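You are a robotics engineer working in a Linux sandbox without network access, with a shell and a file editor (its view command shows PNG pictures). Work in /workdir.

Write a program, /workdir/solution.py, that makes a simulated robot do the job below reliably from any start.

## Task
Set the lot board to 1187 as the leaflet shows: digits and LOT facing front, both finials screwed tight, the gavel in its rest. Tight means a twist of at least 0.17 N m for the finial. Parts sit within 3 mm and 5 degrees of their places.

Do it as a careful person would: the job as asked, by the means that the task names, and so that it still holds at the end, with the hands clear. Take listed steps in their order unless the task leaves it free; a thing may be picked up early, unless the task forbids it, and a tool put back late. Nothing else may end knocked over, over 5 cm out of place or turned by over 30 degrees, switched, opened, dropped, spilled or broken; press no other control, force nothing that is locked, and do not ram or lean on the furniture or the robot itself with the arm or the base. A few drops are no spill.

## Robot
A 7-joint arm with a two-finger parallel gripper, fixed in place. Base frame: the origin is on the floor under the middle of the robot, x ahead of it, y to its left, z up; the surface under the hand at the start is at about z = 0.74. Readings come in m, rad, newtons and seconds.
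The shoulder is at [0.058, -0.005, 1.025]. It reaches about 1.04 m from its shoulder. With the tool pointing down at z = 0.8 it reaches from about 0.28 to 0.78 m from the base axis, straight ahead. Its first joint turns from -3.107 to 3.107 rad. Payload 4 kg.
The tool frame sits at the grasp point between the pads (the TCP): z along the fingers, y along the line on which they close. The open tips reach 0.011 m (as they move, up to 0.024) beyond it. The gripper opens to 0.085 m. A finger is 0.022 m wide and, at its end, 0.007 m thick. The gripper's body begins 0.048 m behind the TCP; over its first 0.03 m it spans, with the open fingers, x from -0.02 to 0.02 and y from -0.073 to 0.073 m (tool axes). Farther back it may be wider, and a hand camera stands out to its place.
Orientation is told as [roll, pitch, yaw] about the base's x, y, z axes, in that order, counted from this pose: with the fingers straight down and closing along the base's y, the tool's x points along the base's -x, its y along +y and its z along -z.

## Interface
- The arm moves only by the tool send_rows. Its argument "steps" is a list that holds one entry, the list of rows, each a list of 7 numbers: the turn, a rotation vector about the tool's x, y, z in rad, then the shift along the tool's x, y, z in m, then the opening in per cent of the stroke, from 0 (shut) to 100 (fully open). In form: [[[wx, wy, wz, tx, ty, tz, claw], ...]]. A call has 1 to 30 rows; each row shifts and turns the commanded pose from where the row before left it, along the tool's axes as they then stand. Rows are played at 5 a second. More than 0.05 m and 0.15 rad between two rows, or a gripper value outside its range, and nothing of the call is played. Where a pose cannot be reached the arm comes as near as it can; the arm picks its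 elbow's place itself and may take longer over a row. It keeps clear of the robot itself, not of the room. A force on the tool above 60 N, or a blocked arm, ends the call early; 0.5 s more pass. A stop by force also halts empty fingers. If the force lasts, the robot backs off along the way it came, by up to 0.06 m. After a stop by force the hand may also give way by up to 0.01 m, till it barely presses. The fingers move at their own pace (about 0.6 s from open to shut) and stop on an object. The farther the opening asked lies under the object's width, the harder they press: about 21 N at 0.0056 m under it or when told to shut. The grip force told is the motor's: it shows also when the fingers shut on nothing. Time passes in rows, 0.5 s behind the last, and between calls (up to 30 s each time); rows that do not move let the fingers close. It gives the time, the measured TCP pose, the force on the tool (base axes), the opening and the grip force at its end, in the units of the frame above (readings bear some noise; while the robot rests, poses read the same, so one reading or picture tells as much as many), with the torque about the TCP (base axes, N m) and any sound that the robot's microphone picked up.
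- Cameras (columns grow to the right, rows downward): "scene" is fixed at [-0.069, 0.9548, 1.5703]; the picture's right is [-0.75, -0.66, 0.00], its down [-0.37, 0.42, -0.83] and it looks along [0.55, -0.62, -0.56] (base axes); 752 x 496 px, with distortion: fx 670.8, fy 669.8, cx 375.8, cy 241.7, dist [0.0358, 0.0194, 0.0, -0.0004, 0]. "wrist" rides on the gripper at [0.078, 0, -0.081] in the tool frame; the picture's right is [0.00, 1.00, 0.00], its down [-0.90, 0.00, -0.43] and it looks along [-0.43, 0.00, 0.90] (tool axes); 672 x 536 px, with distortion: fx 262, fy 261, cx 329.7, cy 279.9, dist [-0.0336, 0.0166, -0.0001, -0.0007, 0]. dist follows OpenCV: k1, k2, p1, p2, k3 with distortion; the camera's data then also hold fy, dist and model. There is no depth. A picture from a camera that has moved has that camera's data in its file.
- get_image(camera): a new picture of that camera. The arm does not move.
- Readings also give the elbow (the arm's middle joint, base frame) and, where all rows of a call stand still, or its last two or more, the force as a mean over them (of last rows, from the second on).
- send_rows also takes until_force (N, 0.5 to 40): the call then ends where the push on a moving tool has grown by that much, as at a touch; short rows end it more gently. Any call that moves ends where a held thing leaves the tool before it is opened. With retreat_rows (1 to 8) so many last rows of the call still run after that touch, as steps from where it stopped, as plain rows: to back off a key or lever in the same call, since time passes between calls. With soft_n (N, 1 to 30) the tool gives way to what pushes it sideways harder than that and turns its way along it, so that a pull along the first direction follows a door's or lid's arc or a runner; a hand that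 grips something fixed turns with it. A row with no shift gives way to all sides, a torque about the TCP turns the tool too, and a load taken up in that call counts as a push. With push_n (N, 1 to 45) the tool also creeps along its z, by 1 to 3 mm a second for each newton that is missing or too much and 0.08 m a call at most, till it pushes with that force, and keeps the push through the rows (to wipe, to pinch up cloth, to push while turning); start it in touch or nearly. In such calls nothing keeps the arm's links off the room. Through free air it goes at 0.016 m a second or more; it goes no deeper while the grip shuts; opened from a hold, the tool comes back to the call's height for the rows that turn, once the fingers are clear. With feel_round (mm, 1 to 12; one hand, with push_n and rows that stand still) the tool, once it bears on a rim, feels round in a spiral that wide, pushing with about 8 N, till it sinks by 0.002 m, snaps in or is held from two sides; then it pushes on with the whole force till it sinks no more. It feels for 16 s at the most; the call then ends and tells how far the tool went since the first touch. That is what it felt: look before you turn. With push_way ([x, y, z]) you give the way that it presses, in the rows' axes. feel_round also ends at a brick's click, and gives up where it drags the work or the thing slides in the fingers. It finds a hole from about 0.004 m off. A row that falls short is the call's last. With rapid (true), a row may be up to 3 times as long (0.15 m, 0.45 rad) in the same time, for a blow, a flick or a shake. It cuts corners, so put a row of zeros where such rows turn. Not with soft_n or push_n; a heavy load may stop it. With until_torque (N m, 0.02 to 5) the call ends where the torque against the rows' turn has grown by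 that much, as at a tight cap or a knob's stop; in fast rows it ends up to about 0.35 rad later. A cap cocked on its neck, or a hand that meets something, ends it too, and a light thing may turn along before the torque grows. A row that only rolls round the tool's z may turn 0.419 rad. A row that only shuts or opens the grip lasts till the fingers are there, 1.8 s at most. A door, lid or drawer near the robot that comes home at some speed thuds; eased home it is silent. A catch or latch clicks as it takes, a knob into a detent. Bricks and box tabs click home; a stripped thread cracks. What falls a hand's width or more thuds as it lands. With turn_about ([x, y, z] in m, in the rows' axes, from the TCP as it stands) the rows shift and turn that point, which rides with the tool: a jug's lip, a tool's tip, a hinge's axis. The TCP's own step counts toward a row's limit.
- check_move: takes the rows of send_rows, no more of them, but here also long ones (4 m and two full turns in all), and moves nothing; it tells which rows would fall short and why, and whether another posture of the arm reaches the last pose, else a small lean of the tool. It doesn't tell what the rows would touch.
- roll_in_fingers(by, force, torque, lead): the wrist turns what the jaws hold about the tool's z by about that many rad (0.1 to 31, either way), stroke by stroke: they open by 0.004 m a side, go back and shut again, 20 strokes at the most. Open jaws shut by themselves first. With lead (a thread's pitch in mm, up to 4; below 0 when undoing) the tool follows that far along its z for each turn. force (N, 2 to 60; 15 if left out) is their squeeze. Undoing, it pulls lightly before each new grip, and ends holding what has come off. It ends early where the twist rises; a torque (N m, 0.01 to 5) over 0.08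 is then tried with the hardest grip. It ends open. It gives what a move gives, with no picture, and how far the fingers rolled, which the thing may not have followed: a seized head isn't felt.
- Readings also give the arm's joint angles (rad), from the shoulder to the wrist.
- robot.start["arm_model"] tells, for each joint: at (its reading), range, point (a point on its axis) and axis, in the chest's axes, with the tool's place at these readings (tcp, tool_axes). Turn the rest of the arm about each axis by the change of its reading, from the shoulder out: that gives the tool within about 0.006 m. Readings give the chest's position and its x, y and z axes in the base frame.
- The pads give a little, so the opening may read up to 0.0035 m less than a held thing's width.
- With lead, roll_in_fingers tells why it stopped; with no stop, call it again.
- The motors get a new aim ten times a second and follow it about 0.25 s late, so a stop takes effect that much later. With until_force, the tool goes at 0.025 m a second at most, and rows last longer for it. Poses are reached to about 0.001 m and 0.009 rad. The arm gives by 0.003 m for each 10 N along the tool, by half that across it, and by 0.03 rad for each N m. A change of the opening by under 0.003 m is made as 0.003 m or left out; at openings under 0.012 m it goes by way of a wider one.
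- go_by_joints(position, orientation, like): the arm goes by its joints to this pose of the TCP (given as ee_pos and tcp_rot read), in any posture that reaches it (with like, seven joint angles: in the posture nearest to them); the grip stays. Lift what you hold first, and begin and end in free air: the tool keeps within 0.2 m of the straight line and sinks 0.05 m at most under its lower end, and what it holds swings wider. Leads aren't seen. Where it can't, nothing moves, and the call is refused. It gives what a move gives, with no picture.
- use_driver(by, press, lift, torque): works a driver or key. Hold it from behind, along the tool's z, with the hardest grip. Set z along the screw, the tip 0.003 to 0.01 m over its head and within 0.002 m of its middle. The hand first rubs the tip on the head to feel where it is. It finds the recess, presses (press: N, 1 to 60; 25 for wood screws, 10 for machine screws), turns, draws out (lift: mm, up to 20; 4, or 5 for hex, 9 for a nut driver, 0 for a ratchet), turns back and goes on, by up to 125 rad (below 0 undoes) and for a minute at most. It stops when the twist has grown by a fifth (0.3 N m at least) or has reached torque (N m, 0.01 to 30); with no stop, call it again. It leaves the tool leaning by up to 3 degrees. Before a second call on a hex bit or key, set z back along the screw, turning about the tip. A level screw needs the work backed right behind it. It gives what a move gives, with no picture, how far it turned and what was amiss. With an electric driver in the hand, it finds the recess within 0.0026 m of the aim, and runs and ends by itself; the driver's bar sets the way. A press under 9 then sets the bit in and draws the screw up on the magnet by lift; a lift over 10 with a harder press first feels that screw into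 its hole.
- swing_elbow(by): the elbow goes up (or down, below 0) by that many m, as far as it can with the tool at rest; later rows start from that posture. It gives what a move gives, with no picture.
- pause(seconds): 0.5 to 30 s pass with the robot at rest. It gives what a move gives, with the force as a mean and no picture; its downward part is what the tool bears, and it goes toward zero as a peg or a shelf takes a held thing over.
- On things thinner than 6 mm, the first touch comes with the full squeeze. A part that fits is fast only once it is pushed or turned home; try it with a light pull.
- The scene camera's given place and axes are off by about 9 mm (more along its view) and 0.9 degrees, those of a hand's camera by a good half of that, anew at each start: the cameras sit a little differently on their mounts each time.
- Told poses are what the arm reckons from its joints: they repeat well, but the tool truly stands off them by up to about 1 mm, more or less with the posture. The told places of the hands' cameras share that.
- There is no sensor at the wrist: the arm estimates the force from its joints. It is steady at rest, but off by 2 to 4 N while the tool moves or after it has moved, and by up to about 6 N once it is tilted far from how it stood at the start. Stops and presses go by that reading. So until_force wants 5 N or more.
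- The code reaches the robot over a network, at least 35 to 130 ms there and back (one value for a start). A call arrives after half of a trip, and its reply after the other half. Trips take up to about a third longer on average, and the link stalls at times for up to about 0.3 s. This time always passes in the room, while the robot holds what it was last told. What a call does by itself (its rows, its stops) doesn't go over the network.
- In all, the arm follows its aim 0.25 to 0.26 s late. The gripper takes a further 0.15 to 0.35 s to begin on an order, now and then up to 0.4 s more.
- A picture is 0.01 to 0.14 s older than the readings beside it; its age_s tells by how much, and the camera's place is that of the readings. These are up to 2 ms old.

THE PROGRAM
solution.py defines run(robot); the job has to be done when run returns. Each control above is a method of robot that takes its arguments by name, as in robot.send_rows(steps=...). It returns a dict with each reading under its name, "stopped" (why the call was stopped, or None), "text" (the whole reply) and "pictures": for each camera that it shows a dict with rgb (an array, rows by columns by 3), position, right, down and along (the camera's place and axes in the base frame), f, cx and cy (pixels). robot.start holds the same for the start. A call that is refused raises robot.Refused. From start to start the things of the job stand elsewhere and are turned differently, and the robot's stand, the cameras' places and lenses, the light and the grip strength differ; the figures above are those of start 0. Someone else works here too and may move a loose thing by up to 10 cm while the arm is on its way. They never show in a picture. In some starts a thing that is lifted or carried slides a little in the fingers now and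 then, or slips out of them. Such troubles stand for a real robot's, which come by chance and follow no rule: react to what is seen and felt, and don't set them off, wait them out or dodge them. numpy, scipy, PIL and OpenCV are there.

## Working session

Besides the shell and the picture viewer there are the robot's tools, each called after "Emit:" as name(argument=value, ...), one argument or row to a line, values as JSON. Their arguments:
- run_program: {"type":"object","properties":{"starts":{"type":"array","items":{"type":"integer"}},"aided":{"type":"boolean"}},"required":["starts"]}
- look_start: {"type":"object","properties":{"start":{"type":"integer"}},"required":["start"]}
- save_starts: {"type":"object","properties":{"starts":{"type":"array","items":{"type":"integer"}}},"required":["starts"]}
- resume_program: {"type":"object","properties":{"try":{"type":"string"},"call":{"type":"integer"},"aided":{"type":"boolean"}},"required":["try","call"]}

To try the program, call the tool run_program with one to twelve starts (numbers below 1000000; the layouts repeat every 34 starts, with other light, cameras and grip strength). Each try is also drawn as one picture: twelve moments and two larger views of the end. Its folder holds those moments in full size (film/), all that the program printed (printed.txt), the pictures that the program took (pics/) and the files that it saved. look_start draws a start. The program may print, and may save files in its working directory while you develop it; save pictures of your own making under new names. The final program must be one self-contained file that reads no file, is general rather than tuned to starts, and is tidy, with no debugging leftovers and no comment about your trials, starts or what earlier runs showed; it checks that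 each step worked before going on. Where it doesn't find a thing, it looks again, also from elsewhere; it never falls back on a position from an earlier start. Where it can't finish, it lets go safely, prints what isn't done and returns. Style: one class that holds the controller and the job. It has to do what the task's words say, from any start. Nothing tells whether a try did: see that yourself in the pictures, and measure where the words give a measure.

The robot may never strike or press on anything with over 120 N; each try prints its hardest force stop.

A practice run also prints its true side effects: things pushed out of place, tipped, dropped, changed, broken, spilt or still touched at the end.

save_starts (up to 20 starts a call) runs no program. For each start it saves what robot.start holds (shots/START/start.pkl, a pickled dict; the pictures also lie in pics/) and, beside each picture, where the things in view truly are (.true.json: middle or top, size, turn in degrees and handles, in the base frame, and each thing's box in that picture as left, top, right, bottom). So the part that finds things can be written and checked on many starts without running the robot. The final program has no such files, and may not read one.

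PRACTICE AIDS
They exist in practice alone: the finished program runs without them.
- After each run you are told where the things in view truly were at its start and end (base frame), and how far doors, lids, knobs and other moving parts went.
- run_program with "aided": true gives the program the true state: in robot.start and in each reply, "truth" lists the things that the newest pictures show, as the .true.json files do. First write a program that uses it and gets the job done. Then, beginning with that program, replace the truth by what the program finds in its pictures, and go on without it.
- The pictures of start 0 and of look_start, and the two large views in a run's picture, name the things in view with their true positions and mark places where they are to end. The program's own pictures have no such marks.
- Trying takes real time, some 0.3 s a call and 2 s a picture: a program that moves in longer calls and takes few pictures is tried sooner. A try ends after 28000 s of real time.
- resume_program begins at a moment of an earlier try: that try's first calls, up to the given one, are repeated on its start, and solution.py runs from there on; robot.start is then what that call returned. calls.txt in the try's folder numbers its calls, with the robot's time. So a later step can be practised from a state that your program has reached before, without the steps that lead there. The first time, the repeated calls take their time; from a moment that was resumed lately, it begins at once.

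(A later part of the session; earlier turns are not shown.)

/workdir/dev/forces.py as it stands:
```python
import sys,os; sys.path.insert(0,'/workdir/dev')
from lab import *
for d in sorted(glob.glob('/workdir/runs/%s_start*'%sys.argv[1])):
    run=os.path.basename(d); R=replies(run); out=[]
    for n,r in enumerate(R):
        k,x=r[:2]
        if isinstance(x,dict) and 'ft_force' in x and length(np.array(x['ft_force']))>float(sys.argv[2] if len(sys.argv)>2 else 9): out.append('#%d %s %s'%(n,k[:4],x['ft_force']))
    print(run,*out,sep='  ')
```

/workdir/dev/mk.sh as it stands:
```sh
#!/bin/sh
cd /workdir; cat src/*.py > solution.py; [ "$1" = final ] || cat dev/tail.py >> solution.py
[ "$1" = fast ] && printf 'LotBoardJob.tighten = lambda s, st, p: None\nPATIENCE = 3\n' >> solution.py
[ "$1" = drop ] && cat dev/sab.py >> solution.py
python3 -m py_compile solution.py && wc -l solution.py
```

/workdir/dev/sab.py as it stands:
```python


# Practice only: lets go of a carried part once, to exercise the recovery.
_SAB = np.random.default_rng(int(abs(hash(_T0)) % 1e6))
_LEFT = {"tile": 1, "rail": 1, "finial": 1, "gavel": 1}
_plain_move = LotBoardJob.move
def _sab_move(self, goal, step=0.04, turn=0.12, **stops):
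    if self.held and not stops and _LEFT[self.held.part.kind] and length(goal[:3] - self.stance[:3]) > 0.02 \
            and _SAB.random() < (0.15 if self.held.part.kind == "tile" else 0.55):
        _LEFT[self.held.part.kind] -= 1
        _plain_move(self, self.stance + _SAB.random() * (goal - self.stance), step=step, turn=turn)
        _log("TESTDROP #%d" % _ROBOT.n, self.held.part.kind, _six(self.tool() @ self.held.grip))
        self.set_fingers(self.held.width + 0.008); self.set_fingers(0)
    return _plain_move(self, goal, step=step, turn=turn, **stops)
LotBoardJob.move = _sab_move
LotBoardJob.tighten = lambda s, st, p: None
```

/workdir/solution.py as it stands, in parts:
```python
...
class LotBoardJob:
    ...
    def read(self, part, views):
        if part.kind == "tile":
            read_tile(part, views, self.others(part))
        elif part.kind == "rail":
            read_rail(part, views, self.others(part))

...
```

Emit:
run_program(
  starts=[56,57,58,59,60,61,62,63,64,65,100,101],
)

```text
start 56: the program ran to its end; ended at 987 s after 349 calls; force stops 0; side effects: none; picture: runs/036_start56/film.png
truly, at the start (base frame, m): number one tile middle [0.481, 0.472, 0.783], turned -62.0 degrees; number one tile middle [0.602, 0.398, 0.783], turned -96.0 degrees; number eight tile middle [0.615, 0.521, 0.783], turned -96.0 degrees; number seven tile middle [0.451, 0.527, 0.783], turned -62.0 degrees; header rail middle [0.68, -0.115, 0.755], turned -90.0 degrees; gavel middle [0.552, -0.14, 0.753], turned -109.0 degrees; finial middle [0.729, 0.022, 0.752], turned 5.0 degrees; finial middle [0.73, -0.043, 0.752], turned 153.0 degrees; lot board middle [0.63, 0.2, 0.808], turned -90.0 degrees
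truly, at the end (base frame, m): number one tile middle [0.67, 0.278, 0.799], turned -90.0 degrees; number one tile middle [0.669, 0.226, 0.799], turned -90.0 degrees; number eight tile middle [0.67, 0.174, 0.799], turned -90.0 degrees; number seven tile middle [0.669, 0.122, 0.799], turned -90.0 degrees; header rail middle [0.67, 0.199, 0.85], turned -90.0 degrees; gavel middle [0.602, 0.195, 0.781], turned -90.0 degrees; finial middle [0.67, 0.078, 0.881], turned -113.0 degrees; finial middle [0.67, 0.322, 0.881], turned 89.0 degrees; lot board middle [0.63, 0.2, 0.808], turned -90.0 degrees; number four tile middle [0.511, 0.418, 0.783], turned -62.0 degrees
Done: tile 1 of 1187.
Done: tile 2 of 1187.
Done: tile 3 of 1187.
Setback: the part slipped out of the fingers.
Done: tile 4 of 1187.
Done: header rail.
Done: left finial.
Done: right finial.
Done: gavel.

start 57: the program ran to its end; ended at 930 s after 339 calls; force stops 0; side effects: none; picture: runs/036_start57/film.png
truly, at the start (base frame, m): number one tile middle [0.368, 0.378, 0.783], turned -103.0 degrees; number one tile middle [0.529, 0.311, 0.783], turned -119.0 degrees; number eight tile middle [0.589, 0.419, 0.783], turned -119.0 degrees; number seven tile middle [0.383, 0.438, 0.783], turned -103.0 degrees; header rail middle [0.573, -0.209, 0.755], turned -88.0 degrees; gavel middle [0.385, -0.218, 0.753], turned -104.0 degrees; finial middle [0.681, -0.119, 0.752], turned 104.0 degrees; finial middle [0.66, -0.255, 0.752], turned 59.0 degrees; number four tile middle [0.354, 0.318, 0.783], turned -103.0 degrees; tile holder middle [0.368, 0.378, 0.751], turned -103.0 degrees; number three tile middle [0.559, 0.365, 0.783], turned -119.0 degrees; tile holder middle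 [0.559, 0.365, 0.751], turned -119.0 degrees
truly, at the end (base frame, m): number one tile middle [0.57, 0.179, 0.799], turned -90.0 degrees; number one tile middle [0.57, 0.127, 0.799], turned -90.0 degrees; number eight tile middle [0.57, 0.075, 0.799], turned -90.0 degrees; number seven tile middle [0.57, 0.022, 0.799], turned -89.0 degrees; header rail middle [0.57, 0.1, 0.85], turned -90.0 degrees; gavel middle [0.502, 0.094, 0.781], turned -90.0 degrees; finial middle [0.57, 0.222, 0.881], turned -142.0 degrees; finial middle [0.57, -0.022, 0.881], turned 43.0 degrees; lot board middle [0.53, 0.1, 0.808], turned -90.0 degrees; number four tile middle [0.354, 0.318, 0.783], turned -103.0 degrees; number three tile middle [0.558, 0.366, 0.783], turned -118.0 degrees; tile holder middle [0.557, 0.366, 0.751], turned -119.0 degrees; leaflet middle [0.835, 0.144, 0.873], turned -83.0 degrees
Done: tile 1 of 1187.
Done: tile 2 of 1187.
Done: tile 3 of 1187.
Done: tile 4 of 1187.
Done: header rail.
Done: left finial.
Done: right finial.
Done: gavel.

start 58: the program ran to its end; ended at 792 s after 243 calls; force stops 0; side effects: none; picture: runs/036_start58/film.png
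truly, at the start (base frame, m): number one tile middle [0.488, 0.328, 0.783], turned -74.0 degrees; number one tile middle [0.584, 0.253, 0.783], turned -91.0 degrees; number eight tile middle [0.586, 0.377, 0.783], turned -91.0 degrees; number seven tile middle [0.471, 0.388, 0.783], turned -74.0 degrees; header rail middle [0.579, -0.291, 0.755], turned -91.0 degrees; gavel middle [0.414, -0.267, 0.753], turned -94.0 degrees; finial middle [0.515, -0.189, 0.756], turned -115.0 degrees; finial middle [0.687, -0.21, 0.756], turned -65.0 degrees; lot board middle [0.53, 0.05, 0.808], turned -90.0 degrees; number four tile middle [0.506, 0.268, 0.783], turned -74.0 degrees; leaflet middle [0.778, 0.163, 0.873], turned -75.0 degrees
truly, at the end (base frame, m): number one tile middle [0.57, 0.128, 0.799], turned -90.0 degrees; number one tile middle [0.57, 0.076, 0.799], turned -90.0 degrees; number eight tile middle [0.57, 0.025, 0.799], turned -90.0 degrees; number seven tile middle [0.57, -0.028, 0.799], turned -90.0 degrees; header rail middle [0.57, 0.05, 0.85], turned -90.0 degrees; gavel middle [0.501, 0.044, 0.781], turned -90.0 degrees; finial middle [0.57, 0.172, 0.881], turned -143.0 degrees; finial middle [0.57, -0.072, 0.881], turned -95.0 degrees; lot board middle [0.53, 0.05, 0.808], turned -90.0 degrees; number four tile middle [0.506, 0.268, 0.783], turned -74.0 degrees; number three tile middle [0.585, 0.315, 0.783], turned -91.0 degrees; leaflet middle [0.778, 0.163, 0.873], turned -75.0 degrees; tile holder middle [0.488, 0.328, 0.751], turned -74.0 degrees; tile holder middle [0.585, 0.315, 0.751], turned -91.0 degrees
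Done: tile 1 of 1187.
Done: tile 2 of 1187.
Done: tile 3 of 1187.
Done: tile 4 of 1187.
Done: header rail.
Done: left finial.
Done: right finial.
Done: gavel.

start 59: the program ran to its end; ended at 905 s after 293 calls; force stops 0; side effects: none; picture: runs/036_start59/film.png
truly, at the start (base frame, m): number one tile middle [0.363, 0.294, 0.783], turned -78.0 degrees; number one tile middle [0.459, 0.28, 0.783], turned -104.0 degrees; number eight tile middle [0.489, 0.401, 0.783], turned -104.0 degrees; number seven tile middle [0.35, 0.354, 0.783], turned -78.0 degrees; header rail middle [0.593, -0.269, 0.755], turned -94.0 degrees; gavel middle [0.421, -0.284, 0.753], turned -123.0 degrees; finial middle [0.743, -0.11, 0.756], turned -64.0 degrees; finial middle [0.747, -0.192, 0.752], turned -139.0 degrees; lot board middle [0.53, 0.05, 0.808], turned -90.0 degrees
truly, at the end (base frame, m): number one tile middle [0.57, 0.076, 0.799], turned -90.0 degrees; number one tile middle [0.57, 0.128, 0.799], turned -90.0 degrees; number eight tile middle [0.57, 0.023, 0.799], turned -90.0 degrees; number seven tile middle [0.569, -0.029, 0.799], turned -90.0 degrees; header rail middle [0.569, 0.049, 0.85], turned -90.0 degrees; gavel middle [0.501, 0.044, 0.781], turned -90.0 degrees; finial middle [0.57, 0.172, 0.881], turned -125.0 degrees; finial middle [0.57, -0.072, 0.881], turned -162.0 degrees; lot board middle [0.53, 0.05, 0.808], turned -90.0 degrees; number four tile middle [0.377, 0.233, 0.783], turned -78.0 degrees; number three tile middle [0.474, 0.34, 0.783], turned -104.0 degrees; tile holder middle [0.363, 0.294, 0.751], turned -78.0 degrees; tile holder middle [0.474, 0.34, 0.751], turned -104.0 degrees; leaflet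 middle [0.819, 0.166, 0.873], turned -93.0 degrees
Done: tile 1 of 1187.
Done: tile 2 of 1187.
Done: tile 3 of 1187.
Done: tile 4 of 1187.
Done: header rail.
Done: left finial.
Done: right finial.
Done: gavel.

start 60: the program ran to its end; ended at 883 s after 272 calls; force stops 0; side effects: none; picture: runs/036_start60/film.png
truly, at the start (base frame, m): number one tile middle [0.467, 0.325, 0.783], turned -77.0 degrees; number one tile middle [0.676, 0.242, 0.783], turned -116.0 degrees; number eight tile middle [0.73, 0.353, 0.783], turned -116.0 degrees; number seven tile middle [0.453, 0.385, 0.783], turned -77.0 degrees; header rail middle [0.702, -0.197, 0.755], turned -90.0 degrees; gavel middle [0.447, -0.271, 0.753], turned -81.0 degrees; finial middle [0.552, -0.188, 0.752], turned -22.0 degrees; finial middle [0.637, -0.221, 0.756], turned -76.0 degrees; lot board middle [0.53, 0.05, 0.808], turned -90.0 degrees; leaflet middle [0.836, -0.076, 0.873], turned -92.0 degrees; number four tile middle [0.481, 0.264, 0.783], turned -77.0 degrees
truly, at the end (base frame, m): number one tile middle [0.57, 0.129, 0.799], turned -90.0 degrees; number one tile middle [0.57, 0.076, 0.799], turned -90.0 degrees; number eight tile middle [0.57, 0.024, 0.799], turned -90.0 degrees; number seven tile middle [0.57, -0.028, 0.799], turned -90.0 degrees; header rail middle [0.569, 0.05, 0.85], turned -90.0 degrees; gavel middle [0.501, 0.044, 0.781], turned -90.0 degrees; finial middle [0.57, 0.172, 0.881], turned 72.0 degrees; finial middle [0.57, -0.072, 0.881], turned -95.0 degrees; lot board middle [0.53, 0.05, 0.808], turned -90.0 degrees; number four tile middle [0.481, 0.264, 0.783], turned -77.0 degrees; tile holder middle [0.467, 0.325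, 0.751], turned -77.0 degrees; number three tile middle [0.703, 0.298, 0.783], turned -116.0 degrees
Done: tile 1 of 1187.
Done: tile 2 of 1187.
Done: tile 3 of 1187.
Done: tile 4 of 1187.
Done: header rail.
Done: left finial.
Done: right finial.
Done: gavel.

start 61: the program ran to its end; ended at 779 s after 241 calls; force stops 0; side effects: none; picture: runs/036_start61/film.png
truly, at the start (base frame, m): number one tile middle [0.409, 0.269, 0.783], turned -101.0 degrees; number one tile middle [0.696, 0.265, 0.783], turned -81.0 degrees; number eight tile middle [0.675, 0.387, 0.783], turned -81.0 degrees; number seven tile middle [0.421, 0.33, 0.783], turned -101.0 degrees; header rail middle [0.635, -0.269, 0.755], turned -85.0 degrees; gavel middle [0.441, -0.264, 0.753], turned -124.0 degrees; finial middle [0.76, -0.123, 0.756], turned -58.0 degrees; finial middle [0.764, -0.183, 0.756], turned -59.0 degrees; number four tile middle [0.398, 0.208, 0.783], turned -101.0 degrees; tile holder middle [0.409, 0.269, 0.751], turned -101.0 degrees; lot board middle [0.58, 0.05, 0.808], turned -90.0 degrees; number three tile middle [0.685, 0.326, 0.783], turned -81.0 degrees
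truly, at the end (base frame, m): number one tile middle [0.62, 0.128, 0.799], turned -90.0 degrees; number one tile middle [0.62, 0.076, 0.799], turned -90.0 degrees; number eight tile middle [0.621, 0.025, 0.799], turned -90.0 degrees; number seven tile middle [0.62, -0.028, 0.799], turned -90.0 degrees; header rail middle [0.62, 0.05, 0.85], turned -90.0 degrees; gavel middle [0.553, 0.044, 0.781], turned -90.0 degrees; finial middle [0.62, 0.172, 0.881], turned -87.0 degrees; finial middle [0.62, -0.072, 0.881], turned -113.0 degrees; number four tile middle [0.398, 0.208, 0.783], turned -101.0 degrees; lot board middle [0.58, 0.05, 0.808], turned -90.0 degrees; tile holder middle [0.409, 0.269, 0.751], turned -101.0 degrees; number three tile middle [0.685, 0.326, 0.783], turned -81.0 degrees
Done: tile 1 of 1187.
Done: tile 2 of 1187.
Done: tile 3 of 1187.
Done: tile 4 of 1187.
Done: header rail.
Done: left finial.
Done: right finial.
Done: gavel.

start 62: the program ran to its end; ended at 1021 s after 292 calls; force stops 0; side effects: none; picture: runs/036_start62/film.png
truly, at the start (base frame, m): number one tile middle [0.507, 0.378, 0.783], turned -84.0 degrees; number one tile middle [0.718, 0.212, 0.783], turned -87.0 degrees; number eight tile middle [0.712, 0.336, 0.783], turned -87.0 degrees; number seven tile middle [0.501, 0.44, 0.783], turned -84.0 degrees; header rail middle [0.643, 0.009, 0.755], turned 85.0 degrees; gavel middle [0.499, -0.259, 0.753], turned -64.0 degrees; finial middle [0.616, -0.168, 0.752], turned 80.0 degrees; finial middle [0.615, -0.287, 0.756], turned -111.0 degrees; lot board middle [0.53, 0.05, 0.808], turned -90.0 degrees
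truly, at the end (base frame, m): number one tile middle [0.57, 0.128, 0.799], turned -89.0 degrees; number one tile middle [0.571, 0.077, 0.799], turned -90.0 degrees; number eight tile middle [0.57, 0.025, 0.799], turned -90.0 degrees; number seven tile middle [0.57, -0.028, 0.799], turned -90.0 degrees; header rail middle [0.57, 0.051, 0.85], turned -90.0 degrees; gavel middle [0.502, 0.044, 0.781], turned -90.0 degrees; finial middle [0.57, 0.172, 0.881], turned 72.0 degrees; finial middle [0.57, -0.072, 0.881], turned -127.0 degrees; lot board middle [0.53, 0.05, 0.808], turned -90.0 degrees; number four tile middle [0.514, 0.316, 0.783], turned -84.0 degrees; number three tile middle [0.715, 0.274, 0.783], turned -87.0 degrees; tile holder middle [0.507, 0.378, 0.751], turned -84.0 degrees
Done: tile 1 of 1187.
Done: tile 2 of 1187.
Done: tile 3 of 1187.
Done: tile 4 of 1187.
Done: header rail.
Done: left finial.
Done: right finial.
Done: gavel.

start 63: the program ran to its end; ended at 879 s after 287 calls; force stops 0; side effects: none; picture: runs/036_start63/film.png
truly, at the start (base frame, m): number one tile middle [0.373, 0.218, 0.783], turned -116.0 degrees; number one tile middle [0.567, 0.281, 0.783], turned -93.0 degrees; number eight tile middle [0.573, 0.405, 0.783], turned -93.0 degrees; number seven tile middle [0.401, 0.274, 0.783], turned -116.0 degrees; header rail middle [0.709, -0.14, 0.755], turned 92.0 degrees; gavel middle [0.404, -0.221, 0.753], turned -88.0 degrees; finial middle [0.597, -0.16, 0.752], turned -83.0 degrees; finial middle [0.769, -0.203, 0.756], turned -123.0 degrees; lot board middle [0.53, 0.05, 0.808], turned -90.0 degrees; number four tile middle [0.346, 0.162, 0.783], turned -116.0 degrees
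truly, at the end (base frame, m): number one tile middle [0.57, 0.129, 0.799], turned -90.0 degrees; number one tile middle [0.571, 0.076, 0.799], turned -90.0 degrees; number eight tile middle [0.57, 0.024, 0.799], turned -90.0 degrees; number seven tile middle [0.57, -0.027, 0.799], turned -90.0 degrees; header rail middle [0.57, 0.05, 0.85], turned -90.0 degrees; gavel middle [0.501, 0.044, 0.781], turned -90.0 degrees; finial middle [0.57, 0.172, 0.881], turned 179.0 degrees; finial middle [0.57, -0.072, 0.881], turned -56.0 degrees; number four tile middle [0.346, 0.162, 0.783], turned -116.0 degrees; lot board middle [0.53, 0.05, 0.808], turned -90.0 degrees; tile holder middle [0.373, 0.218, 0.751], turned -116.0 degrees; number three tile middle [0.57, 0.343, 0.783], turned -93.0 degrees; tile holder middle [0.57, 0.343, 0.751], turned -93.0 degrees
Done: tile 1 of 1187.
Done: tile 2 of 1187.
Done: tile 3 of 1187.
Done: tile 4 of 1187.
Done: header rail.
Done: left finial.
Done: right finial.
Done: gavel.

start 64: the program ran to its end; ended at 861 s after 283 calls; force stops 0; side effects: none; picture: runs/036_start64/film.png
truly, at the start (base frame, m): number one tile middle [0.459, 0.299, 0.783], turned -85.0 degrees; number one tile middle [0.649, 0.283, 0.783], turned -81.0 degrees; number eight tile middle [0.63, 0.406, 0.783], turned -81.0 degrees; number seven tile middle [0.454, 0.36, 0.783], turned -85.0 degrees; header rail middle [0.63, -0.265, 0.755], turned -90.0 degrees; gavel middle [0.518, -0.264, 0.753], turned -115.0 degrees; finial middle [0.696, -0.119, 0.756], turned -108.0 degrees; finial middle [0.711, -0.21, 0.752], turned -64.0 degrees; number four tile middle [0.465, 0.237, 0.783], turned -85.0 degrees; tile holder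 middle [0.459, 0.299, 0.751], turned -85.0 degrees; number three tile middle [0.64, 0.344, 0.783], turned -81.0 degrees; tile holder middle [0.64, 0.344, 0.751], turned -81.0 degrees
truly, at the end (base frame, m): number one tile middle [0.619, 0.128, 0.799], turned -90.0 degrees; number one tile middle [0.62, 0.076, 0.799], turned -90.0 degrees; number eight tile middle [0.62, 0.024, 0.799], turned -90.0 degrees; number seven tile middle [0.62, -0.028, 0.799], turned -90.0 degrees; header rail middle [0.62, 0.05, 0.85], turned -90.0 degrees; gavel middle [0.551, 0.043, 0.781], turned -90.0 degrees; finial middle [0.62, 0.172, 0.881], turned -66.0 degrees; finial middle [0.62, -0.072, 0.881], turned 18.0 degrees; number four tile middle [0.465, 0.237, 0.783], turned -85.0 degrees; lot board middle [0.58, 0.05, 0.808], turned -90.0 degrees; tile holder middle [0.459, 0.299, 0.751], turned -85.0 degrees; number three tile middle [0.639, 0.344, 0.783], turned -81.0 degrees; tile holder middle [0.639, 0.344, 0.751], turned -81.0 degrees
Done: tile 1 of 1187.
Done: tile 2 of 1187.
Done: tile 3 of 1187.
Done: tile 4 of 1187.
Done: header rail.
Done: left finial.
Done: right finial.
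Done: gavel.

start 65: the program ran to its end; ended at 850 s after 298 calls; force stops 0; side effects: none; picture: runs/036_start65/film.png
truly, at the start (base frame, m): number one tile middle [0.477, 0.29, 0.783], turned -109.0 degrees; number one tile middle [0.718, 0.305, 0.783], turned -130.0 degrees; number eight tile middle [0.798, 0.401, 0.783], turned -130.0 degrees; number seven tile middle [0.497, 0.349, 0.783], turned -109.0 degrees; header rail middle [0.672, -0.201, 0.755], turned -91.0 degrees; gavel middle [0.517, -0.189, 0.753], turned -117.0 degrees; finial middle [0.74, -0.062, 0.752], turned -76.0 degrees; finial middle [0.735, -0.192, 0.756], turned -97.0 degrees; number four tile middle [0.456, 0.232, 0.783], turned -109.0 degrees; lot board middle [0.63, 0.1, 0.808], turned -90.0 degrees; tile holder middle [0.477, 0.29, 0.751], turned -109.0 degrees
truly, at the end (base frame, m): number one tile middle [0.67, 0.178, 0.799], turned -90.0 degrees; number one tile middle [0.67, 0.126, 0.799], turned -90.0 degrees; number eight tile middle [0.67, 0.074, 0.799], turned -90.0 degrees; number seven tile middle [0.67, 0.022, 0.799], turned -91.0 degrees; header rail middle [0.67, 0.101, 0.85], turned -90.0 degrees; gavel middle [0.601, 0.095, 0.781], turned -90.0 degrees; finial middle [0.67, 0.222, 0.881], turned -94.0 degrees; finial middle [0.67, -0.022, 0.881], turned -114.0 degrees; number four tile middle [0.456, 0.232, 0.783], turned -109.0 degrees; lot board middle [0.63, 0.1, 0.808], turned -90.0 degrees; tile holder middle [0.477, 0.29, 0.751], turned -109.0 degrees
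Done: tile 1 of 1187.
Done: tile 2 of 1187.
Done: tile 3 of 1187.
Done: tile 4 of 1187.
Done: header rail.
Done: left finial.
Done: right finial.
Done: gavel.

start 100: the program ran to its end; ended at 1148 s after 434 calls; force stops 0; side effects: none; picture: runs/036_start100/film.png
truly, at the start (base frame, m): number one tile middle [0.477, 0.466, 0.783], turned -64.0 degrees; number one tile middle [0.598, 0.402, 0.783], turned -87.0 degrees; number eight tile middle [0.591, 0.526, 0.783], turned -87.0 degrees; number seven tile middle [0.449, 0.521, 0.783], turned -64.0 degrees; header rail middle [0.582, -0.137, 0.755], turned -90.0 degrees; gavel middle [0.417, -0.126, 0.753], turned -113.0 degrees; finial middle [0.671, -0.014, 0.752], turned -149.0 degrees; finial middle [0.649, -0.131, 0.756], turned -60.0 degrees; number four tile middle [0.504, 0.41, 0.783], turned -64.0 degrees; tile holder middle [0.477, 0.466, 0.751], turned -64.0 degrees; lot board middle [0.53, 0.2, 0.808], turned -90.0 degrees; number three tile middle [0.595, 0.464, 0.783], turned -87.0 degrees; tile holder middle [0.595, 0.464, 0.751], turned -87.0 degrees
truly, at the end (base frame, m): number one tile middle [0.571, 0.277, 0.799], turned -90.0 degrees; number one tile middle [0.57, 0.225, 0.799], turned -90.0 degrees; number eight tile middle [0.57, 0.173, 0.799], turned -90.0 degrees; number seven tile middle [0.57, 0.122, 0.799], turned -90.0 degrees; header rail middle [0.57, 0.199, 0.85], turned -90.0 degrees; gavel middle [0.502, 0.195, 0.781], turned -90.0 degrees; finial middle [0.57, 0.078, 0.881], turned 143.0 degrees; finial middle [0.57, 0.322, 0.881], turned -74.0 degrees; lot board middle [0.53, 0.2, 0.808], turned -90.0 degrees; number four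 tile middle [0.504, 0.41, 0.783], turned -64.0 degrees
Done: tile 1 of 1187.
Done: tile 2 of 1187.
Done: tile 3 of 1187.
Done: tile 4 of 1187.
Setback: the part slipped out of the fingers.
Done: header rail.
Done: left finial.
Setback: the part slipped out of the fingers.
Done: right finial.
Setback: the part slipped out of the fingers.
Done: gavel.

start 101: the program ran to its end; ended at 880 s after 264 calls; force stops 0; side effects: none; picture: runs/036_start101/film.png
truly, at the start (base frame, m): number one tile middle [0.437, 0.407, 0.783], turned -65.0 degrees; number one tile middle [0.659, 0.268, 0.783], turned -88.0 degrees; number eight tile middle [0.654, 0.392, 0.783], turned -88.0 degrees; number seven tile middle [0.411, 0.464, 0.783], turned -65.0 degrees; header rail middle [0.594, -0.2, 0.755], turned -93.0 degrees; gavel middle [0.491, -0.23, 0.753], turned -93.0 degrees; finial middle [0.642, -0.027, 0.756], turned -73.0 degrees; finial middle [0.653, -0.152, 0.752], turned 97.0 degrees; lot board middle [0.53, 0.1, 0.808], turned -90.0 degrees; leaflet middle [0.811, 0.118, 0.873], turned -86.0 degrees
truly, at the end (base frame, m): number one tile middle [0.57, 0.177, 0.799], turned -90.0 degrees; number one tile middle [0.57, 0.126, 0.799], turned -90.0 degrees; number eight tile middle [0.57, 0.074, 0.799], turned -90.0 degrees; number seven tile middle [0.569, 0.021, 0.799], turned -90.0 degrees; header rail middle [0.57, 0.1, 0.85], turned -90.0 degrees; gavel middle [0.501, 0.094, 0.781], turned -90.0 degrees; finial middle [0.57, 0.222, 0.881], turned -43.0 degrees; finial middle [0.569, -0.022, 0.881], turned 35.0 degrees; lot board middle [0.53, 0.1, 0.808], turned -90.0 degrees; number four tile middle [0.463,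 0.351, 0.783], turned -65.0 degrees; leaflet middle [0.811, 0.118, 0.873], turned -86.0 degrees; number three tile middle [0.657, 0.33, 0.783], turned -88.0 degrees; tile holder middle [0.657, 0.33, 0.751], turned -88.0 degrees
Done: tile 1 of 1187.
Done: tile 2 of 1187.
Done: tile 3 of 1187.
Done: tile 4 of 1187.
Done: header rail.
Done: left finial.
Done: right finial.
Done: gavel.
```

```bash
cd /workdir; python3 dev/forces.py 036; for s in 56 57 58 59 60 61 62 63 64 65 100 101; do echo "== $s $(grep -m1 picked runs/036_start$s/log.txt)"; grep roll_in runs/036_start$s/log.txt | sed -e 's/roll_in_fingers//' | cut -c1-230 | grep -v "15 N" | head -12; done | head -120
```

```text
036_start100
036_start101  #221 send [-9.2, 0.2, 8.4]
036_start56
036_start57  #147 send [-7.0, -3.1, 10.5]
036_start58
036_start59
036_start60
036_start61
036_start62
036_start63
036_start64
036_start65  #148 send [5.4, 2.5, 7.0]
== 56   picked #43 0.0101 22.2
   #234  fingers rolled: 16.406 | strokes: 6 [1.7, 0.0, 2.7] [-0.05, 0.48, -0.02] 0.0357
   #235  fingers rolled: 15.708 | strokes: 6 [0.4, -0.2, 1.6] [-0.13, 0.08, 0.05] 0.0357
   #236  fingers rolled: 5.62 | strokes: 4 | stopped: the twist at the wrist rose to the torque asked for [-0.3, -0.8, 3.6] [0.14, -0.07, -0.1] 0.0353
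   #237  fingers rolled: 2.915 | strokes: 4 | stopped: the twist at the wrist rose to the torque asked for [-0.8, -0.9, 0.1] [0.17, -0.08, -0.03] 0.0367
   #314  fingers rolled: 17.279 | strokes: 6 [-0.5, -0.6, 1.9] [0.13, -0.16, -0.04] 0.0372
   #315  fingers rolled: 15.533 | strokes: 6 [0.1, -1.1, 0.5] [0.12, -0.23, -0.06] 0.0372
   #316  fingers rolled: 5.166 | strokes: 4 | stopped: the twist at the wrist rose to the torque asked for [-0.5, -2.1, 2.5] [0.22, -0.02, 0.05] 0.0372
   #317  fingers rolled: 2.077 | strokes: 4 | stopped: the twist at the wrist rose to the torque asked for [0.1, -1.8, 0.1] [0.22, 0.06, 0.13] 0.0367
== 57   picked #41 0.0101 30.9
   #205  fingers rolled: 17.104 | strokes: 6 [-1.5, 0.1, 0.8] [-0.04, -0.29, 0.07] 0.0364
   #206  fingers rolled: 15.708 | strokes: 6 [-2.0, 0.0, 1.0] [0.01, -0.32, -0.02] 0.0353
   #207  fingers rolled: 5.166 | strokes: 4 | stopped: the twist at the wrist rose to the torque asked for [-1.0, 0.8, 1.0] [-0.11, -0.21, 0.06] 0.0353
   #208  fingers rolled: 0.908 | strokes: 2 | stopped: the twist at the wrist rose to the torque asked for [0.0, 0.4, -0.5] [0.07, -0.07, -0.02] 0.0364
   #268  fingers rolled: 17.628 | strokes: 6 [-2.1, 2.0, 1.2] [-0.26, -0.28, 0.03] 0.0353
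   #269  fingers rolled: 15.708 | strokes: 6 [1.6, 2.6, 0.0] [-0.21, 0.17, -0.01] 0.0353
   #270  fingers rolled: 4.73 | strokes: 4 | stopped: the twist at the wrist rose to the torque asked for [-0.4, 1.9, 1.3] [-0.11, -0.16, -0.06] 0.0347
   #271  fingers rolled: 0.908 | strokes: 2 | stopped: the twist at the wrist rose to the torque asked for [-0.7, 2.0, 0.3] [-0.27, -0.17, 0.03] 0.0367
== 58   picked #46 0.01 32.2
   #174  fingers rolled: 17.279 | strokes: 6 [1.7, 1.4, -1.3] [-0.12, 0.1, -0.13] 0.036
   #175  fingers rolled: 15.708 | strokes: 6 [-0.5, 2.0, -0.9] [-0.17, -0.15, -0.06] 0.0367
   #176  fingers rolled: 4.712 | strokes: 4 | stopped: the twist at the wrist rose to the torque asked for [0.8, 0.3, -2.2] [0.02, 0.1, -0.1] 0.036
   #177  fingers rolled: 0.524 | strokes: 2 | stopped: the twist at the wrist rose to the torque asked for [1.6, -1.0, -1.6] [0.25, 0.28, -0.26] 0.0364
   #206  fingers rolled: 17.802 | strokes: 6 [-1.1, 0.1, -2.9] [-0.11, -0.23, 0.0] 0.0352
   #207  fingers rolled: 15.708 | strokes: 6 [-1.3, -0.3, -2.5] [0.03, -0.38, -0.06] 0.0352
   #208  fingers rolled: 4.276 | strokes: 4 | stopped: the twist at the wrist rose to the torque asked for [1.2, -0.2, -1.1] [0.07, 0.1, -0.07] 0.036
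   #209  fingers rolled: 0.925 | strokes: 2 | stopped: the twist at the wrist rose to the torque asked for [-0.6, 1.9, -2.4] [-0.35, -0.21, -0.2] 0.0364
== 59   picked #43 0.01 26.8
   #179  fingers rolled: 17.279 | strokes: 6 [-0.8, 0.5, 1.9] [-0.05, -0.3, 0.12] 0.0351
   #180  fingers rolled: 15.708 | strokes: 6 [-1.2, 0.2, 1.0] [-0.17, -0.3, 0.05] 0.0351
   #181  fingers rolled: 4.73 | strokes: 4 | stopped: the twist at the wrist rose to the torque asked for [-0.5, 1.0, 0.3] [-0.04, -0.11, -0.06] 0.0351
   #182  fingers rolled: 2.775 | strokes: 5 | stopped: the twist at the wrist rose to the torque asked for [-0.5, -0.9, -1.0] [0.07, -0.21, 0.05] 0.0365
   #234  fingers rolled: 17.802 | strokes: 6 [0.0, 0.2, -1.5] [-0.27, 0.18, 0.08] 0.0356
   #235  fingers rolled: 15.708 | strokes: 6 [1.0, 0.7, 1.0] [-0.23, 0.14, 0.16] 0.0356
   #236  fingers rolled: 4.276 | strokes: 4 | stopped: the twist at the wrist rose to the torque asked for [-0.5, 0.6, 0.9] [-0.2, -0.21, 0.08] 0.0351
   #237  fingers rolled: 3.997 | strokes: 6 [0.2, -1.0, 0.0] [-0.12, -0.21, 0.15] 0.0365
   #238  fingers rolled: 0.297 | strokes: 2 | stopped: the twist at the wrist rose to the torque asked for [0.1, -0.5, -0.7] [-0.09, -0.16, 0.12] 0.0365
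== 60   picked #42 0.0101 27.5
   #195  fingers rolled: 17.279 | strokes: 6 [-0.8, 0.4, 0.3] [0.05, -0.17, -0.03] 0.0372
   #196  fingers rolled: 15.708 | strokes: 6 [-0.5, 0.3, -0.2] [0.11, -0.08, 0.0] 0.0361
   #197  fingers rolled: 4.712 | strokes: 4 | stopped: the twist at the wrist rose to the torque asked for [1.9, -0.5, 0.2] [0.08, -0.02, 0.05] 0.0361
   #198  fingers rolled: 2.932 | strokes: 6 | stopped: the twist at the wrist rose to the torque asked for [1.6, 0.1, -0.3] [0.11, 0.14, 0.22] 0.0364
   #228  fingers rolled: 17.802 | strokes: 6 [-0.7, 1.2, -0.5] [-0.23, -0.17, 0.01] 0.0353
   #229  fingers rolled: 15.708 | strokes: 6 [1.6, 2.1, 0.5] [-0.24, 0.39, -0.07] 0.0353
   #230  fingers rolled: 4.52 | strokes: 5 | stopped: the twist at the wrist rose to the torque asked for [-0.2, -0.3, -0.3] [0.21, -0.14, 0.13] 0.0356
   #231  fingers rolled: 0.017 | strokes: 2 | stopped: the twist at the wrist rose to the torque asked for [0.4, -0.1, 0.5] [0.25, 0.22, -0.09] 0.0356
== 61   picked #39 0.0101 30.7
   #173  fingers rolled: 17.104 | strokes: 6 [0.0, -0.1, -0.6] [-0.06, -0.03, -0.08] 0.0364
   #174  fingers rolled: 15.708 | strokes: 6 [-0.4, 0.1, -0.1] [-0.02, -0.02, 0.01] 0.0353
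   #175  fingers rolled: 4.712 | strokes: 4 | stopped: the twist at the wrist rose to the torque asked for [-0.4, 0.0, 0.6] [-0.07, -0.05, -0.11] 0.0361
   #176  fingers rolled: 1.902 | strokes: 4 | stopped: the twist at the wrist rose to the torque asked for [-1.7, 1.4, -1.3] [-0.21, -0.17, -0.01] 0.0356
   #205  fingers rolled: 17.628 | strokes: 6 [-1.6, 0.2, 0.9] [-0.08, -0.14, 0.08] 0.0361
   #206  fingers rolled: 15.708 | strokes: 6 [1.1, -0.1, -2.4] [-0.02, 0.21, 0.09] 0.0361
   #207  fingers rolled: 4.102 | strokes: 4 | stopped: the twist at the wrist rose to the torque asked for [-0.8, 0.3, 0.9] [-0.05, -0.01, -0.05] 0.0364
   #208  fingers rolled: 0.035 | strokes: 2 | stopped: the twist at the wrist rose to the torque asked for [-1.5, -1.5, -1.2] [0.25, -0.16, 0.05] 0.0356
== 62   picked #43 0.01 21.8
   #208  fingers rolled: 17.279 | strokes: 6 [1.2, 1.4, -1.1] [-0.22, 0.18, -0.08] 0.0372
   #209  fingers rolled: 15.708 | strokes: 6 [-0.5, -1.1, -0.7] [0.24, -0.02, -0.07] 0.0364
   #210  fingers rolled: 5.533 | strokes: 4 | stopped: the twist at the wrist rose to the torque asked for [1.3, -0.5, -0.6] [-0.01, 0.18, -0.09] 0.0356
   #211  fingers rolled: 3.997 | strokes: 3 [0.5, -0.8, 0.4] [0.15, 0.16, -0.06] 0.0352
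   #212  fingers rolled: 0.384 | strokes: 2 | stopped: the twist at the wrist rose to the torque asked for [0.6, -0.2, 1.1] [0.05, 0.15, -0.1] 0.0364
   #243  fingers rolled: 17.802 | strokes: 6 [0.6, 0.4, -2.9] [-0.05, 0.17, -0.06] 0.0356
   #244  fingers rolled: 15.708 | strokes: 6 [0.4, -0.4, -1.0] [0.11, 0.07, -0.13] 0.0356
   #245  fingers rolled: 4.643 | strokes: 4 | stopped: the twist at the wrist rose to the torque asked for [1.3, -1.1, -1.1] [0.18, 0.16, -0.08] 0.0356
   #246  fingers rolled: 3.997 | strokes: 3 [0.4, 0.5, -1.3] [-0.13, -0.01, -0.21] 0.036
   #247  fingers rolled: 0.995 | strokes: 1 [1.1, 0.9, -0.7] [-0.18, 0.22, -0.15] 0.0368
   #248  fingers rolled: 0.995 | strokes: 3 [0.7, -0.9, -2.1] [0.13, 0.03, -0.08] 0.0356
   #249  fingers rolled: 0.035 | strokes: 2 | stopped: the twist at the wrist rose to the torque asked for [2.5, -1.6, -1.3] [0.2, 0.34, -0.11] 0.0356
== 63   picked #40 0.0101 32.1
   #194  fingers rolled: 17.279 | strokes: 6 [0.4, 1.3, 0.5] [-0.46, -0.07, 0.08] 0.0359
   #195  fingers rolled: 15.708 | strokes: 6 [0.6, 2.2, 0.7] [-0.34, 0.13, 0.17] 0.0359
   #196  fingers rolled: 5.166 | strokes: 4 | stopped: the twist at the wrist rose to the torque asked for [0.0, 1.1, 0.1] [-0.24, 0.2, 0.04] 0.0359
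   #197  fingers rolled: 0.908 | strokes: 2 | stopped: the twist at the wrist rose to the torque asked for [0.5, 0.8, 1.6] [-0.16, -0.15, 0.0] 0.0363
   #228  fingers rolled: 17.802 | strokes: 6 [0.4, 1.8, 0.4] [-0.19, 0.19, 0.2] 0.0353
   #229  fingers rolled: 15.708 | strokes: 6 [0.3, 0.7, 1.1] [-0.05, 0.05, 0.05] 0.0353
   #230  fingers rolled: 4.276 | strokes: 4 | stopped: the twist at the wrist rose to the torque asked for [1.2, 0.8, 0.1] [-0.19, 0.28, 0.03] 0.0359
   #231  fingers rolled: 0.925 | strokes: 2 | stopped: the twist at the wrist rose to the torque asked for [0.1, 2.0, -0.2] [-0.46, 0.03, -0.02] 0.0363
== 64   picked #42 0.01 27.2
   #181  fingers rolled: 17.104 | strokes: 6 [0.8, 2.6, -1.1] [-0.28, -0.16, 0.15] 0.0364
   #182  fingers rolled: 15.708 | strokes: 6 [1.9, 1.0, -0.1] [-0.17, 0.15, -0.08] 0.0356
   #183  fingers rolled: 5.166 | strokes: 4 | stopped: the twist at the wrist rose to the torque asked for [-0.8, 0.4, -2.2] [-0.09, -0.11, -0.03] 0.0352
   #184  fingers rolled: 1.885 | strokes: 4 | stopped: the twist at the wrist rose to the torque asked for [1.1, 1.1, -1.6] [-0.2, 0.16, -0.06] 0.0364
   #239  fingers rolled: 17.628 | strokes: 6 [-0.4, 2.7, 0.1] [-0.45, -0.02, -0.23] 0.0356
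   #240  fingers rolled: 15.533 | strokes: 6 [1.2, -0.1, -1.8] [0.03, 0.07, -0.1] 0.0356
   #241  fingers rolled: 4.433 | strokes: 4 | stopped: the twist at the wrist rose to the torque asked for [1.2, 1.5, 0.1] [-0.19, 0.02, 0.02] 0.0352
   #242  fingers rolled: 0.908 | strokes: 2 | stopped: the twist at the wrist rose to the torque asked for [1.8, 3.0, -0.1] [-0.43, 0.14, -0.17] 0.0364
== 65   picked #39 0.01 35.6
   #231  fingers rolled: 16.93 | strokes: 6 [0.4, -1.1, 0.8] [0.15, 0.29, -0.07] 0.0351
   #232  fingers rolled: 15.533 | strokes: 6 [0.0, 1.6, 0.0] [-0.32, 0.19, -0.04] 0.0351
   #233  fingers rolled: 5.184 | strokes: 4 | stopped: the twist at the wrist rose to the torque asked for [-0.7, 0.3, 1.1] [-0.07, -0.07, -0.02] 0.0356
   #234  fingers rolled: 0.925 | strokes: 2 | stopped: the twist at the wrist rose to the torque asked for [-0.9, -1.0, 0.4] [0.2, 0.07, -0.15] 0.0356
   #263  fingers rolled: 17.279 | strokes: 6 [-1.0, -0.9, -1.4] [0.12, 0.09, -0.03] 0.0359
   #264  fingers rolled: 15.708 | strokes: 6 [-1.7, 1.4, -0.6] [-0.19, -0.16, -0.1] 0.0359
   #265  fingers rolled: 4.73 | strokes: 4 | stopped: the twist at the wrist rose to the torque asked for [-0.8, 0.5, -0.2] [-0.01, 0.04, -0.1] 0.0365
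   #266  fingers rolled: 0.017 | strokes: 2 | stopped: the twist at the wrist rose to the torque asked for [-0.8, -1.7, 1.2] [0.34, 0.04, 0.0] 0.0351
== 100   picked #44 0.0099 20.8
   #210  fingers rolled: 16.755 | strokes: 6 [-0.6, -1.5, 0.2] [0.23, -0.33, -0.28] 0.0372
   #211  fingers rolled: 12.566 | strokes: 5 [-0.3, -0.9, -0.6] [0.25, -0.07, -0.15] 0.0372
   #212  fingers rolled: 8.762 | strokes: 5 | stopped: the twist at the wrist rose to the torque asked for [-1.0, -2.2, 0.3] [0.46, -0.28, -0.31] 0.0372
   #213  fingers rolled: 3.997 | strokes: 3 [-3.3, -1.7, -0.6] [0.13, -0.57, -0.16] 0.0364
   #214  fingers rolled: 0.314 | strokes: 2 | stopped: the twist at the wrist rose to the torque asked for [-1.6, -0.8, -0.7] [0.21, -0.33, -0.29] 0.0364
   #322  fingers rolled: 17.453 | strokes: 6 [-1.2, -0.7, -0.1] [0.43, -0.21, -0.27] 0.0372
   #323  fingers rolled: 15.708 | strokes: 6 [-1.3, -0.2, -0.8] [0.06, -0.27, -0.25] 0.0372
   #324  fingers rolled: 4.712 | strokes: 4 | stopped: the twist at the wrist rose to the torque asked for [-1.6, -0.6, -0.4] [0.21, -0.39, -0.22] 0.0364
   #325  fingers rolled: 3.997 | strokes: 5 [-1.9, -1.1, -0.7] [0.11, -0.31, -0.25] 0.0369
   #326  fingers rolled: 0.035 | strokes: 2 | stopped: the twist at the wrist rose to the torque asked for [-1.2, -0.7, 0.7] [0.26, -0.17, -0.11] 0.0356
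== 101   picked #44 0.0099 34.0
   #172  fingers rolled: 17.104 | strokes: 6 [0.1, -0.3, 0.0] [0.05, -0.01, -0.16] 0.036
   #173  fingers rolled: 15.708 | strokes: 6 [-1.3, -0.1, -0.8] [-0.06, -0.11, -0.18] 0.036
   #174  fingers rolled: 5.166 | strokes: 4 | stopped: the twist at the wrist rose to the torque asked for [-0.9, 0.5, 1.4] [-0.17, -0.19, -0.12] 0.036
   #175  fingers rolled: 0.908 | strokes: 2 | stopped: the twist at the wrist rose to the torque asked for [-0.1, 1.9, -0.5] [-0.41, -0.11, -0.17] 0.0363
   #227  fingers rolled: 17.628 | strokes: 6 [-0.8, 1.5, 0.8] [-0.15, -0.22, -0.35] 0.0363
   #228  fingers rolled: 15.708 | strokes: 6 [-1.5, -0.8, 0.4] [0.04, -0.38, -0.26] 0.0351
   #229  fingers rolled: 4.712 | strokes: 4 | stopped: the twist at the wrist rose to the torque asked for [-1.3, -0.3, 0.0] [-0.19, -0.24, -0.11] 0.0348
   #230  fingers rolled: 3.997 | strokes: 7 [-0.5, 0.9, 0.1] [-0.34, -0.13, -0.24] 0.0363
   #231  fingers rolled: 0.035 | strokes: 2 | stopped: the twist at the wrist rose to the torque asked for [-0.5, 0.4, 1.2] [-0.26, -0.06, -0.02] 0.0357
```

View /workdir/runs/036_start100/film.png

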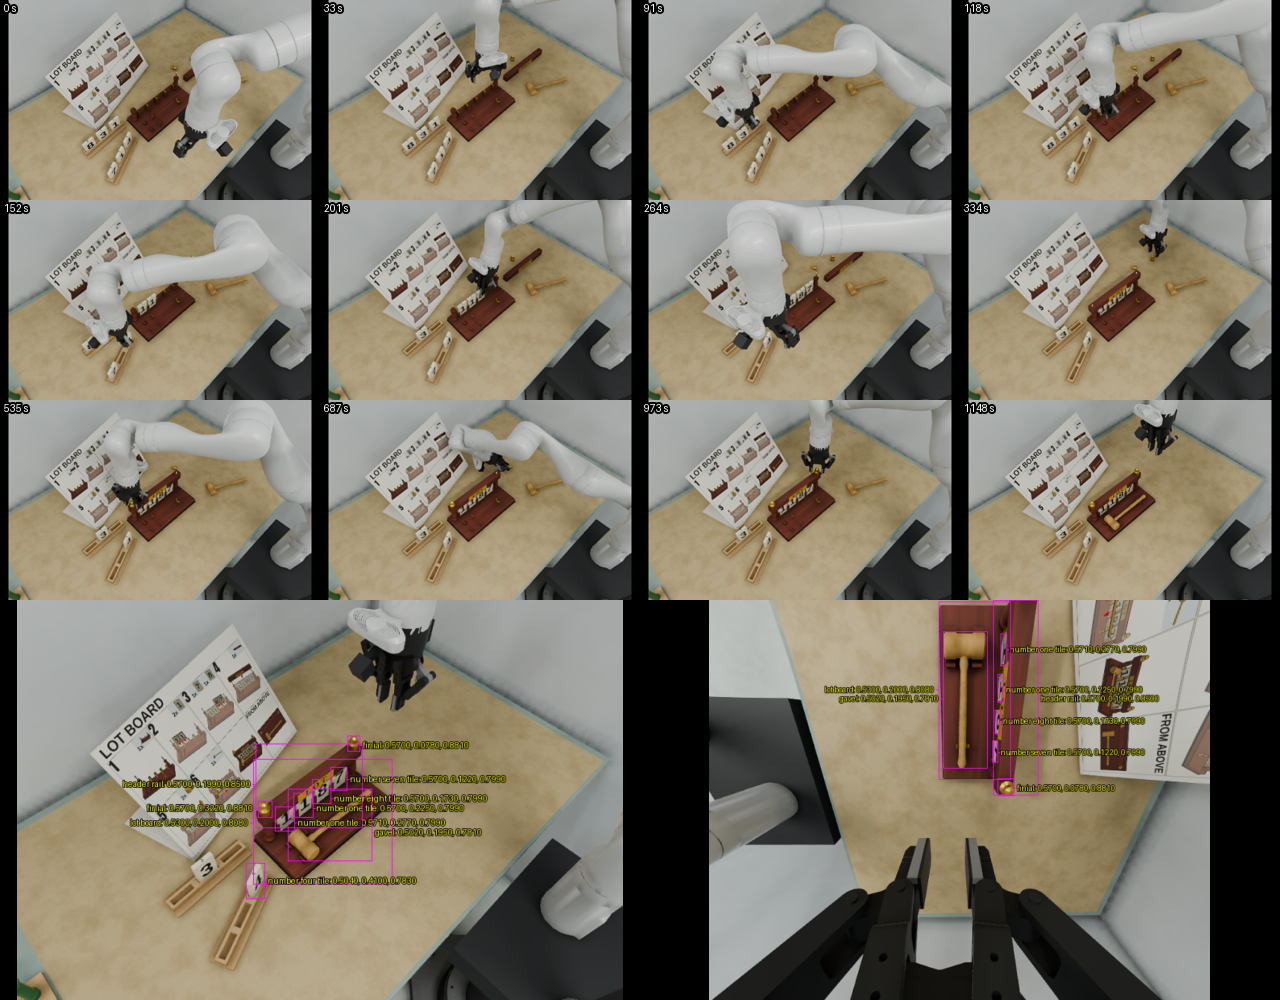

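```bash
cd /workdir && dev/mk.sh final && awk 'length>120{print FILENAME": "FNR": "length}' solution.py; python3 -m pyflakes solution.py 2>&1 | head; grep -n "open(\|pickle\|truth\|import " solution.py; grep -n "#" solution.py | grep -v '^[0-9]*:[.+# ]*$' | cut -c1-170; grep -n "^class " solution.py; python3 - <<'E'
import ast,re
src=open('/workdir/solution.py').read(); t=ast.parse(src)
names=[n.name for n in ast.walk(t) if isinstance(n,(ast.FunctionDef,ast.ClassDef))]
names+=[x.id for n in t.body if isinstance(n,ast.Assign) for tg in n.targets for x in ast.walk(tg) if isinstance(x,ast.Name)]
print('unused:',[n for n in names if len(re.findall(r'\b'+n+r'\b',src))<2])
E
md5sum solution.py
```

```text
1714 solution.py
python3.13: No module named pyflakes
7:import functools
8:import itertools
9:from types import SimpleNamespace as Record
11:import cv2
12:import numpy as np
13:from scipy import ndimage
14:from scipy.spatial import ConvexHull
15:from scipy.spatial.transform import Rotation
773:def is_open(start, end, is_clear):
795:                skip = next((k for k in range(len(rest) - 1, 1, -1) if is_open(rest[0], rest[k], is_clear)), 1)
1159:            if all(is_open(*leg, is_clear) for leg in zip(route, route[1:])):
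24:# Frames: 4 x 4 matrices.
68:# Models: lists of convex solids.
185:    return {name: np.array([["#+.".index(mark) for mark in row[k]] for row in rows], np.float32)
221:# Pictures.
319:# Fitting outlines.
429:# Searching for things.
438:# For each kind: how many there are, their tint, and the ways in which they rest. Each way has
439:# a pose, two heights (mm) that cut through the part, and the number of headings to try.
596:            trust **= 0.65  # Its wood stands out little from its own shadow.
716:# The arm's reach and the hand's room. A stance is [x, y, z, yaw, lean about x, lean about y].
850:# Grasps: the tool's pose in the part's frame.
938:# How a part may be put down to be taken anew: first upright or nearly so; then in ways from
939:# which it can be stood upright, or from which it settles by itself.
969:# The job.
971:TWIST, LEAST_TWIST = 0.3, 0.185  # N m
974:LAST_LOOK = 0.055  # How far before a grasp the part is seen for the last time.
975:HOVER = 0.02  # How far above its guides a held part is lined up.
976:DRAG = 0.035  # How far a part that can't be gripped is drawn aside.
977:PATIENCE = 14  # How often a step is begun anew.
980:SURVEYS = [  # Two tours over the table: distances from the shoulder, and bearings.
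1019:        self.mounts = []  # The hand camera's told place on the tool, from each picture.
1020:        self.fault = np.eye(4)  # The step from there to its true place.
1026:        self.caution = 1.0  # The share of its margins that the hand keeps.
1034:    # Moving.
1098:    # Planning moves.
1173:    # Looking.
1334:    # Planning grasps.
1448:    # Handling parts.
1000:class Setback(Exception):
1011:class LotBoardJob:
unused: ['__init__']
76866ab3ab566f24495d73bd53512c65  solution.py
```

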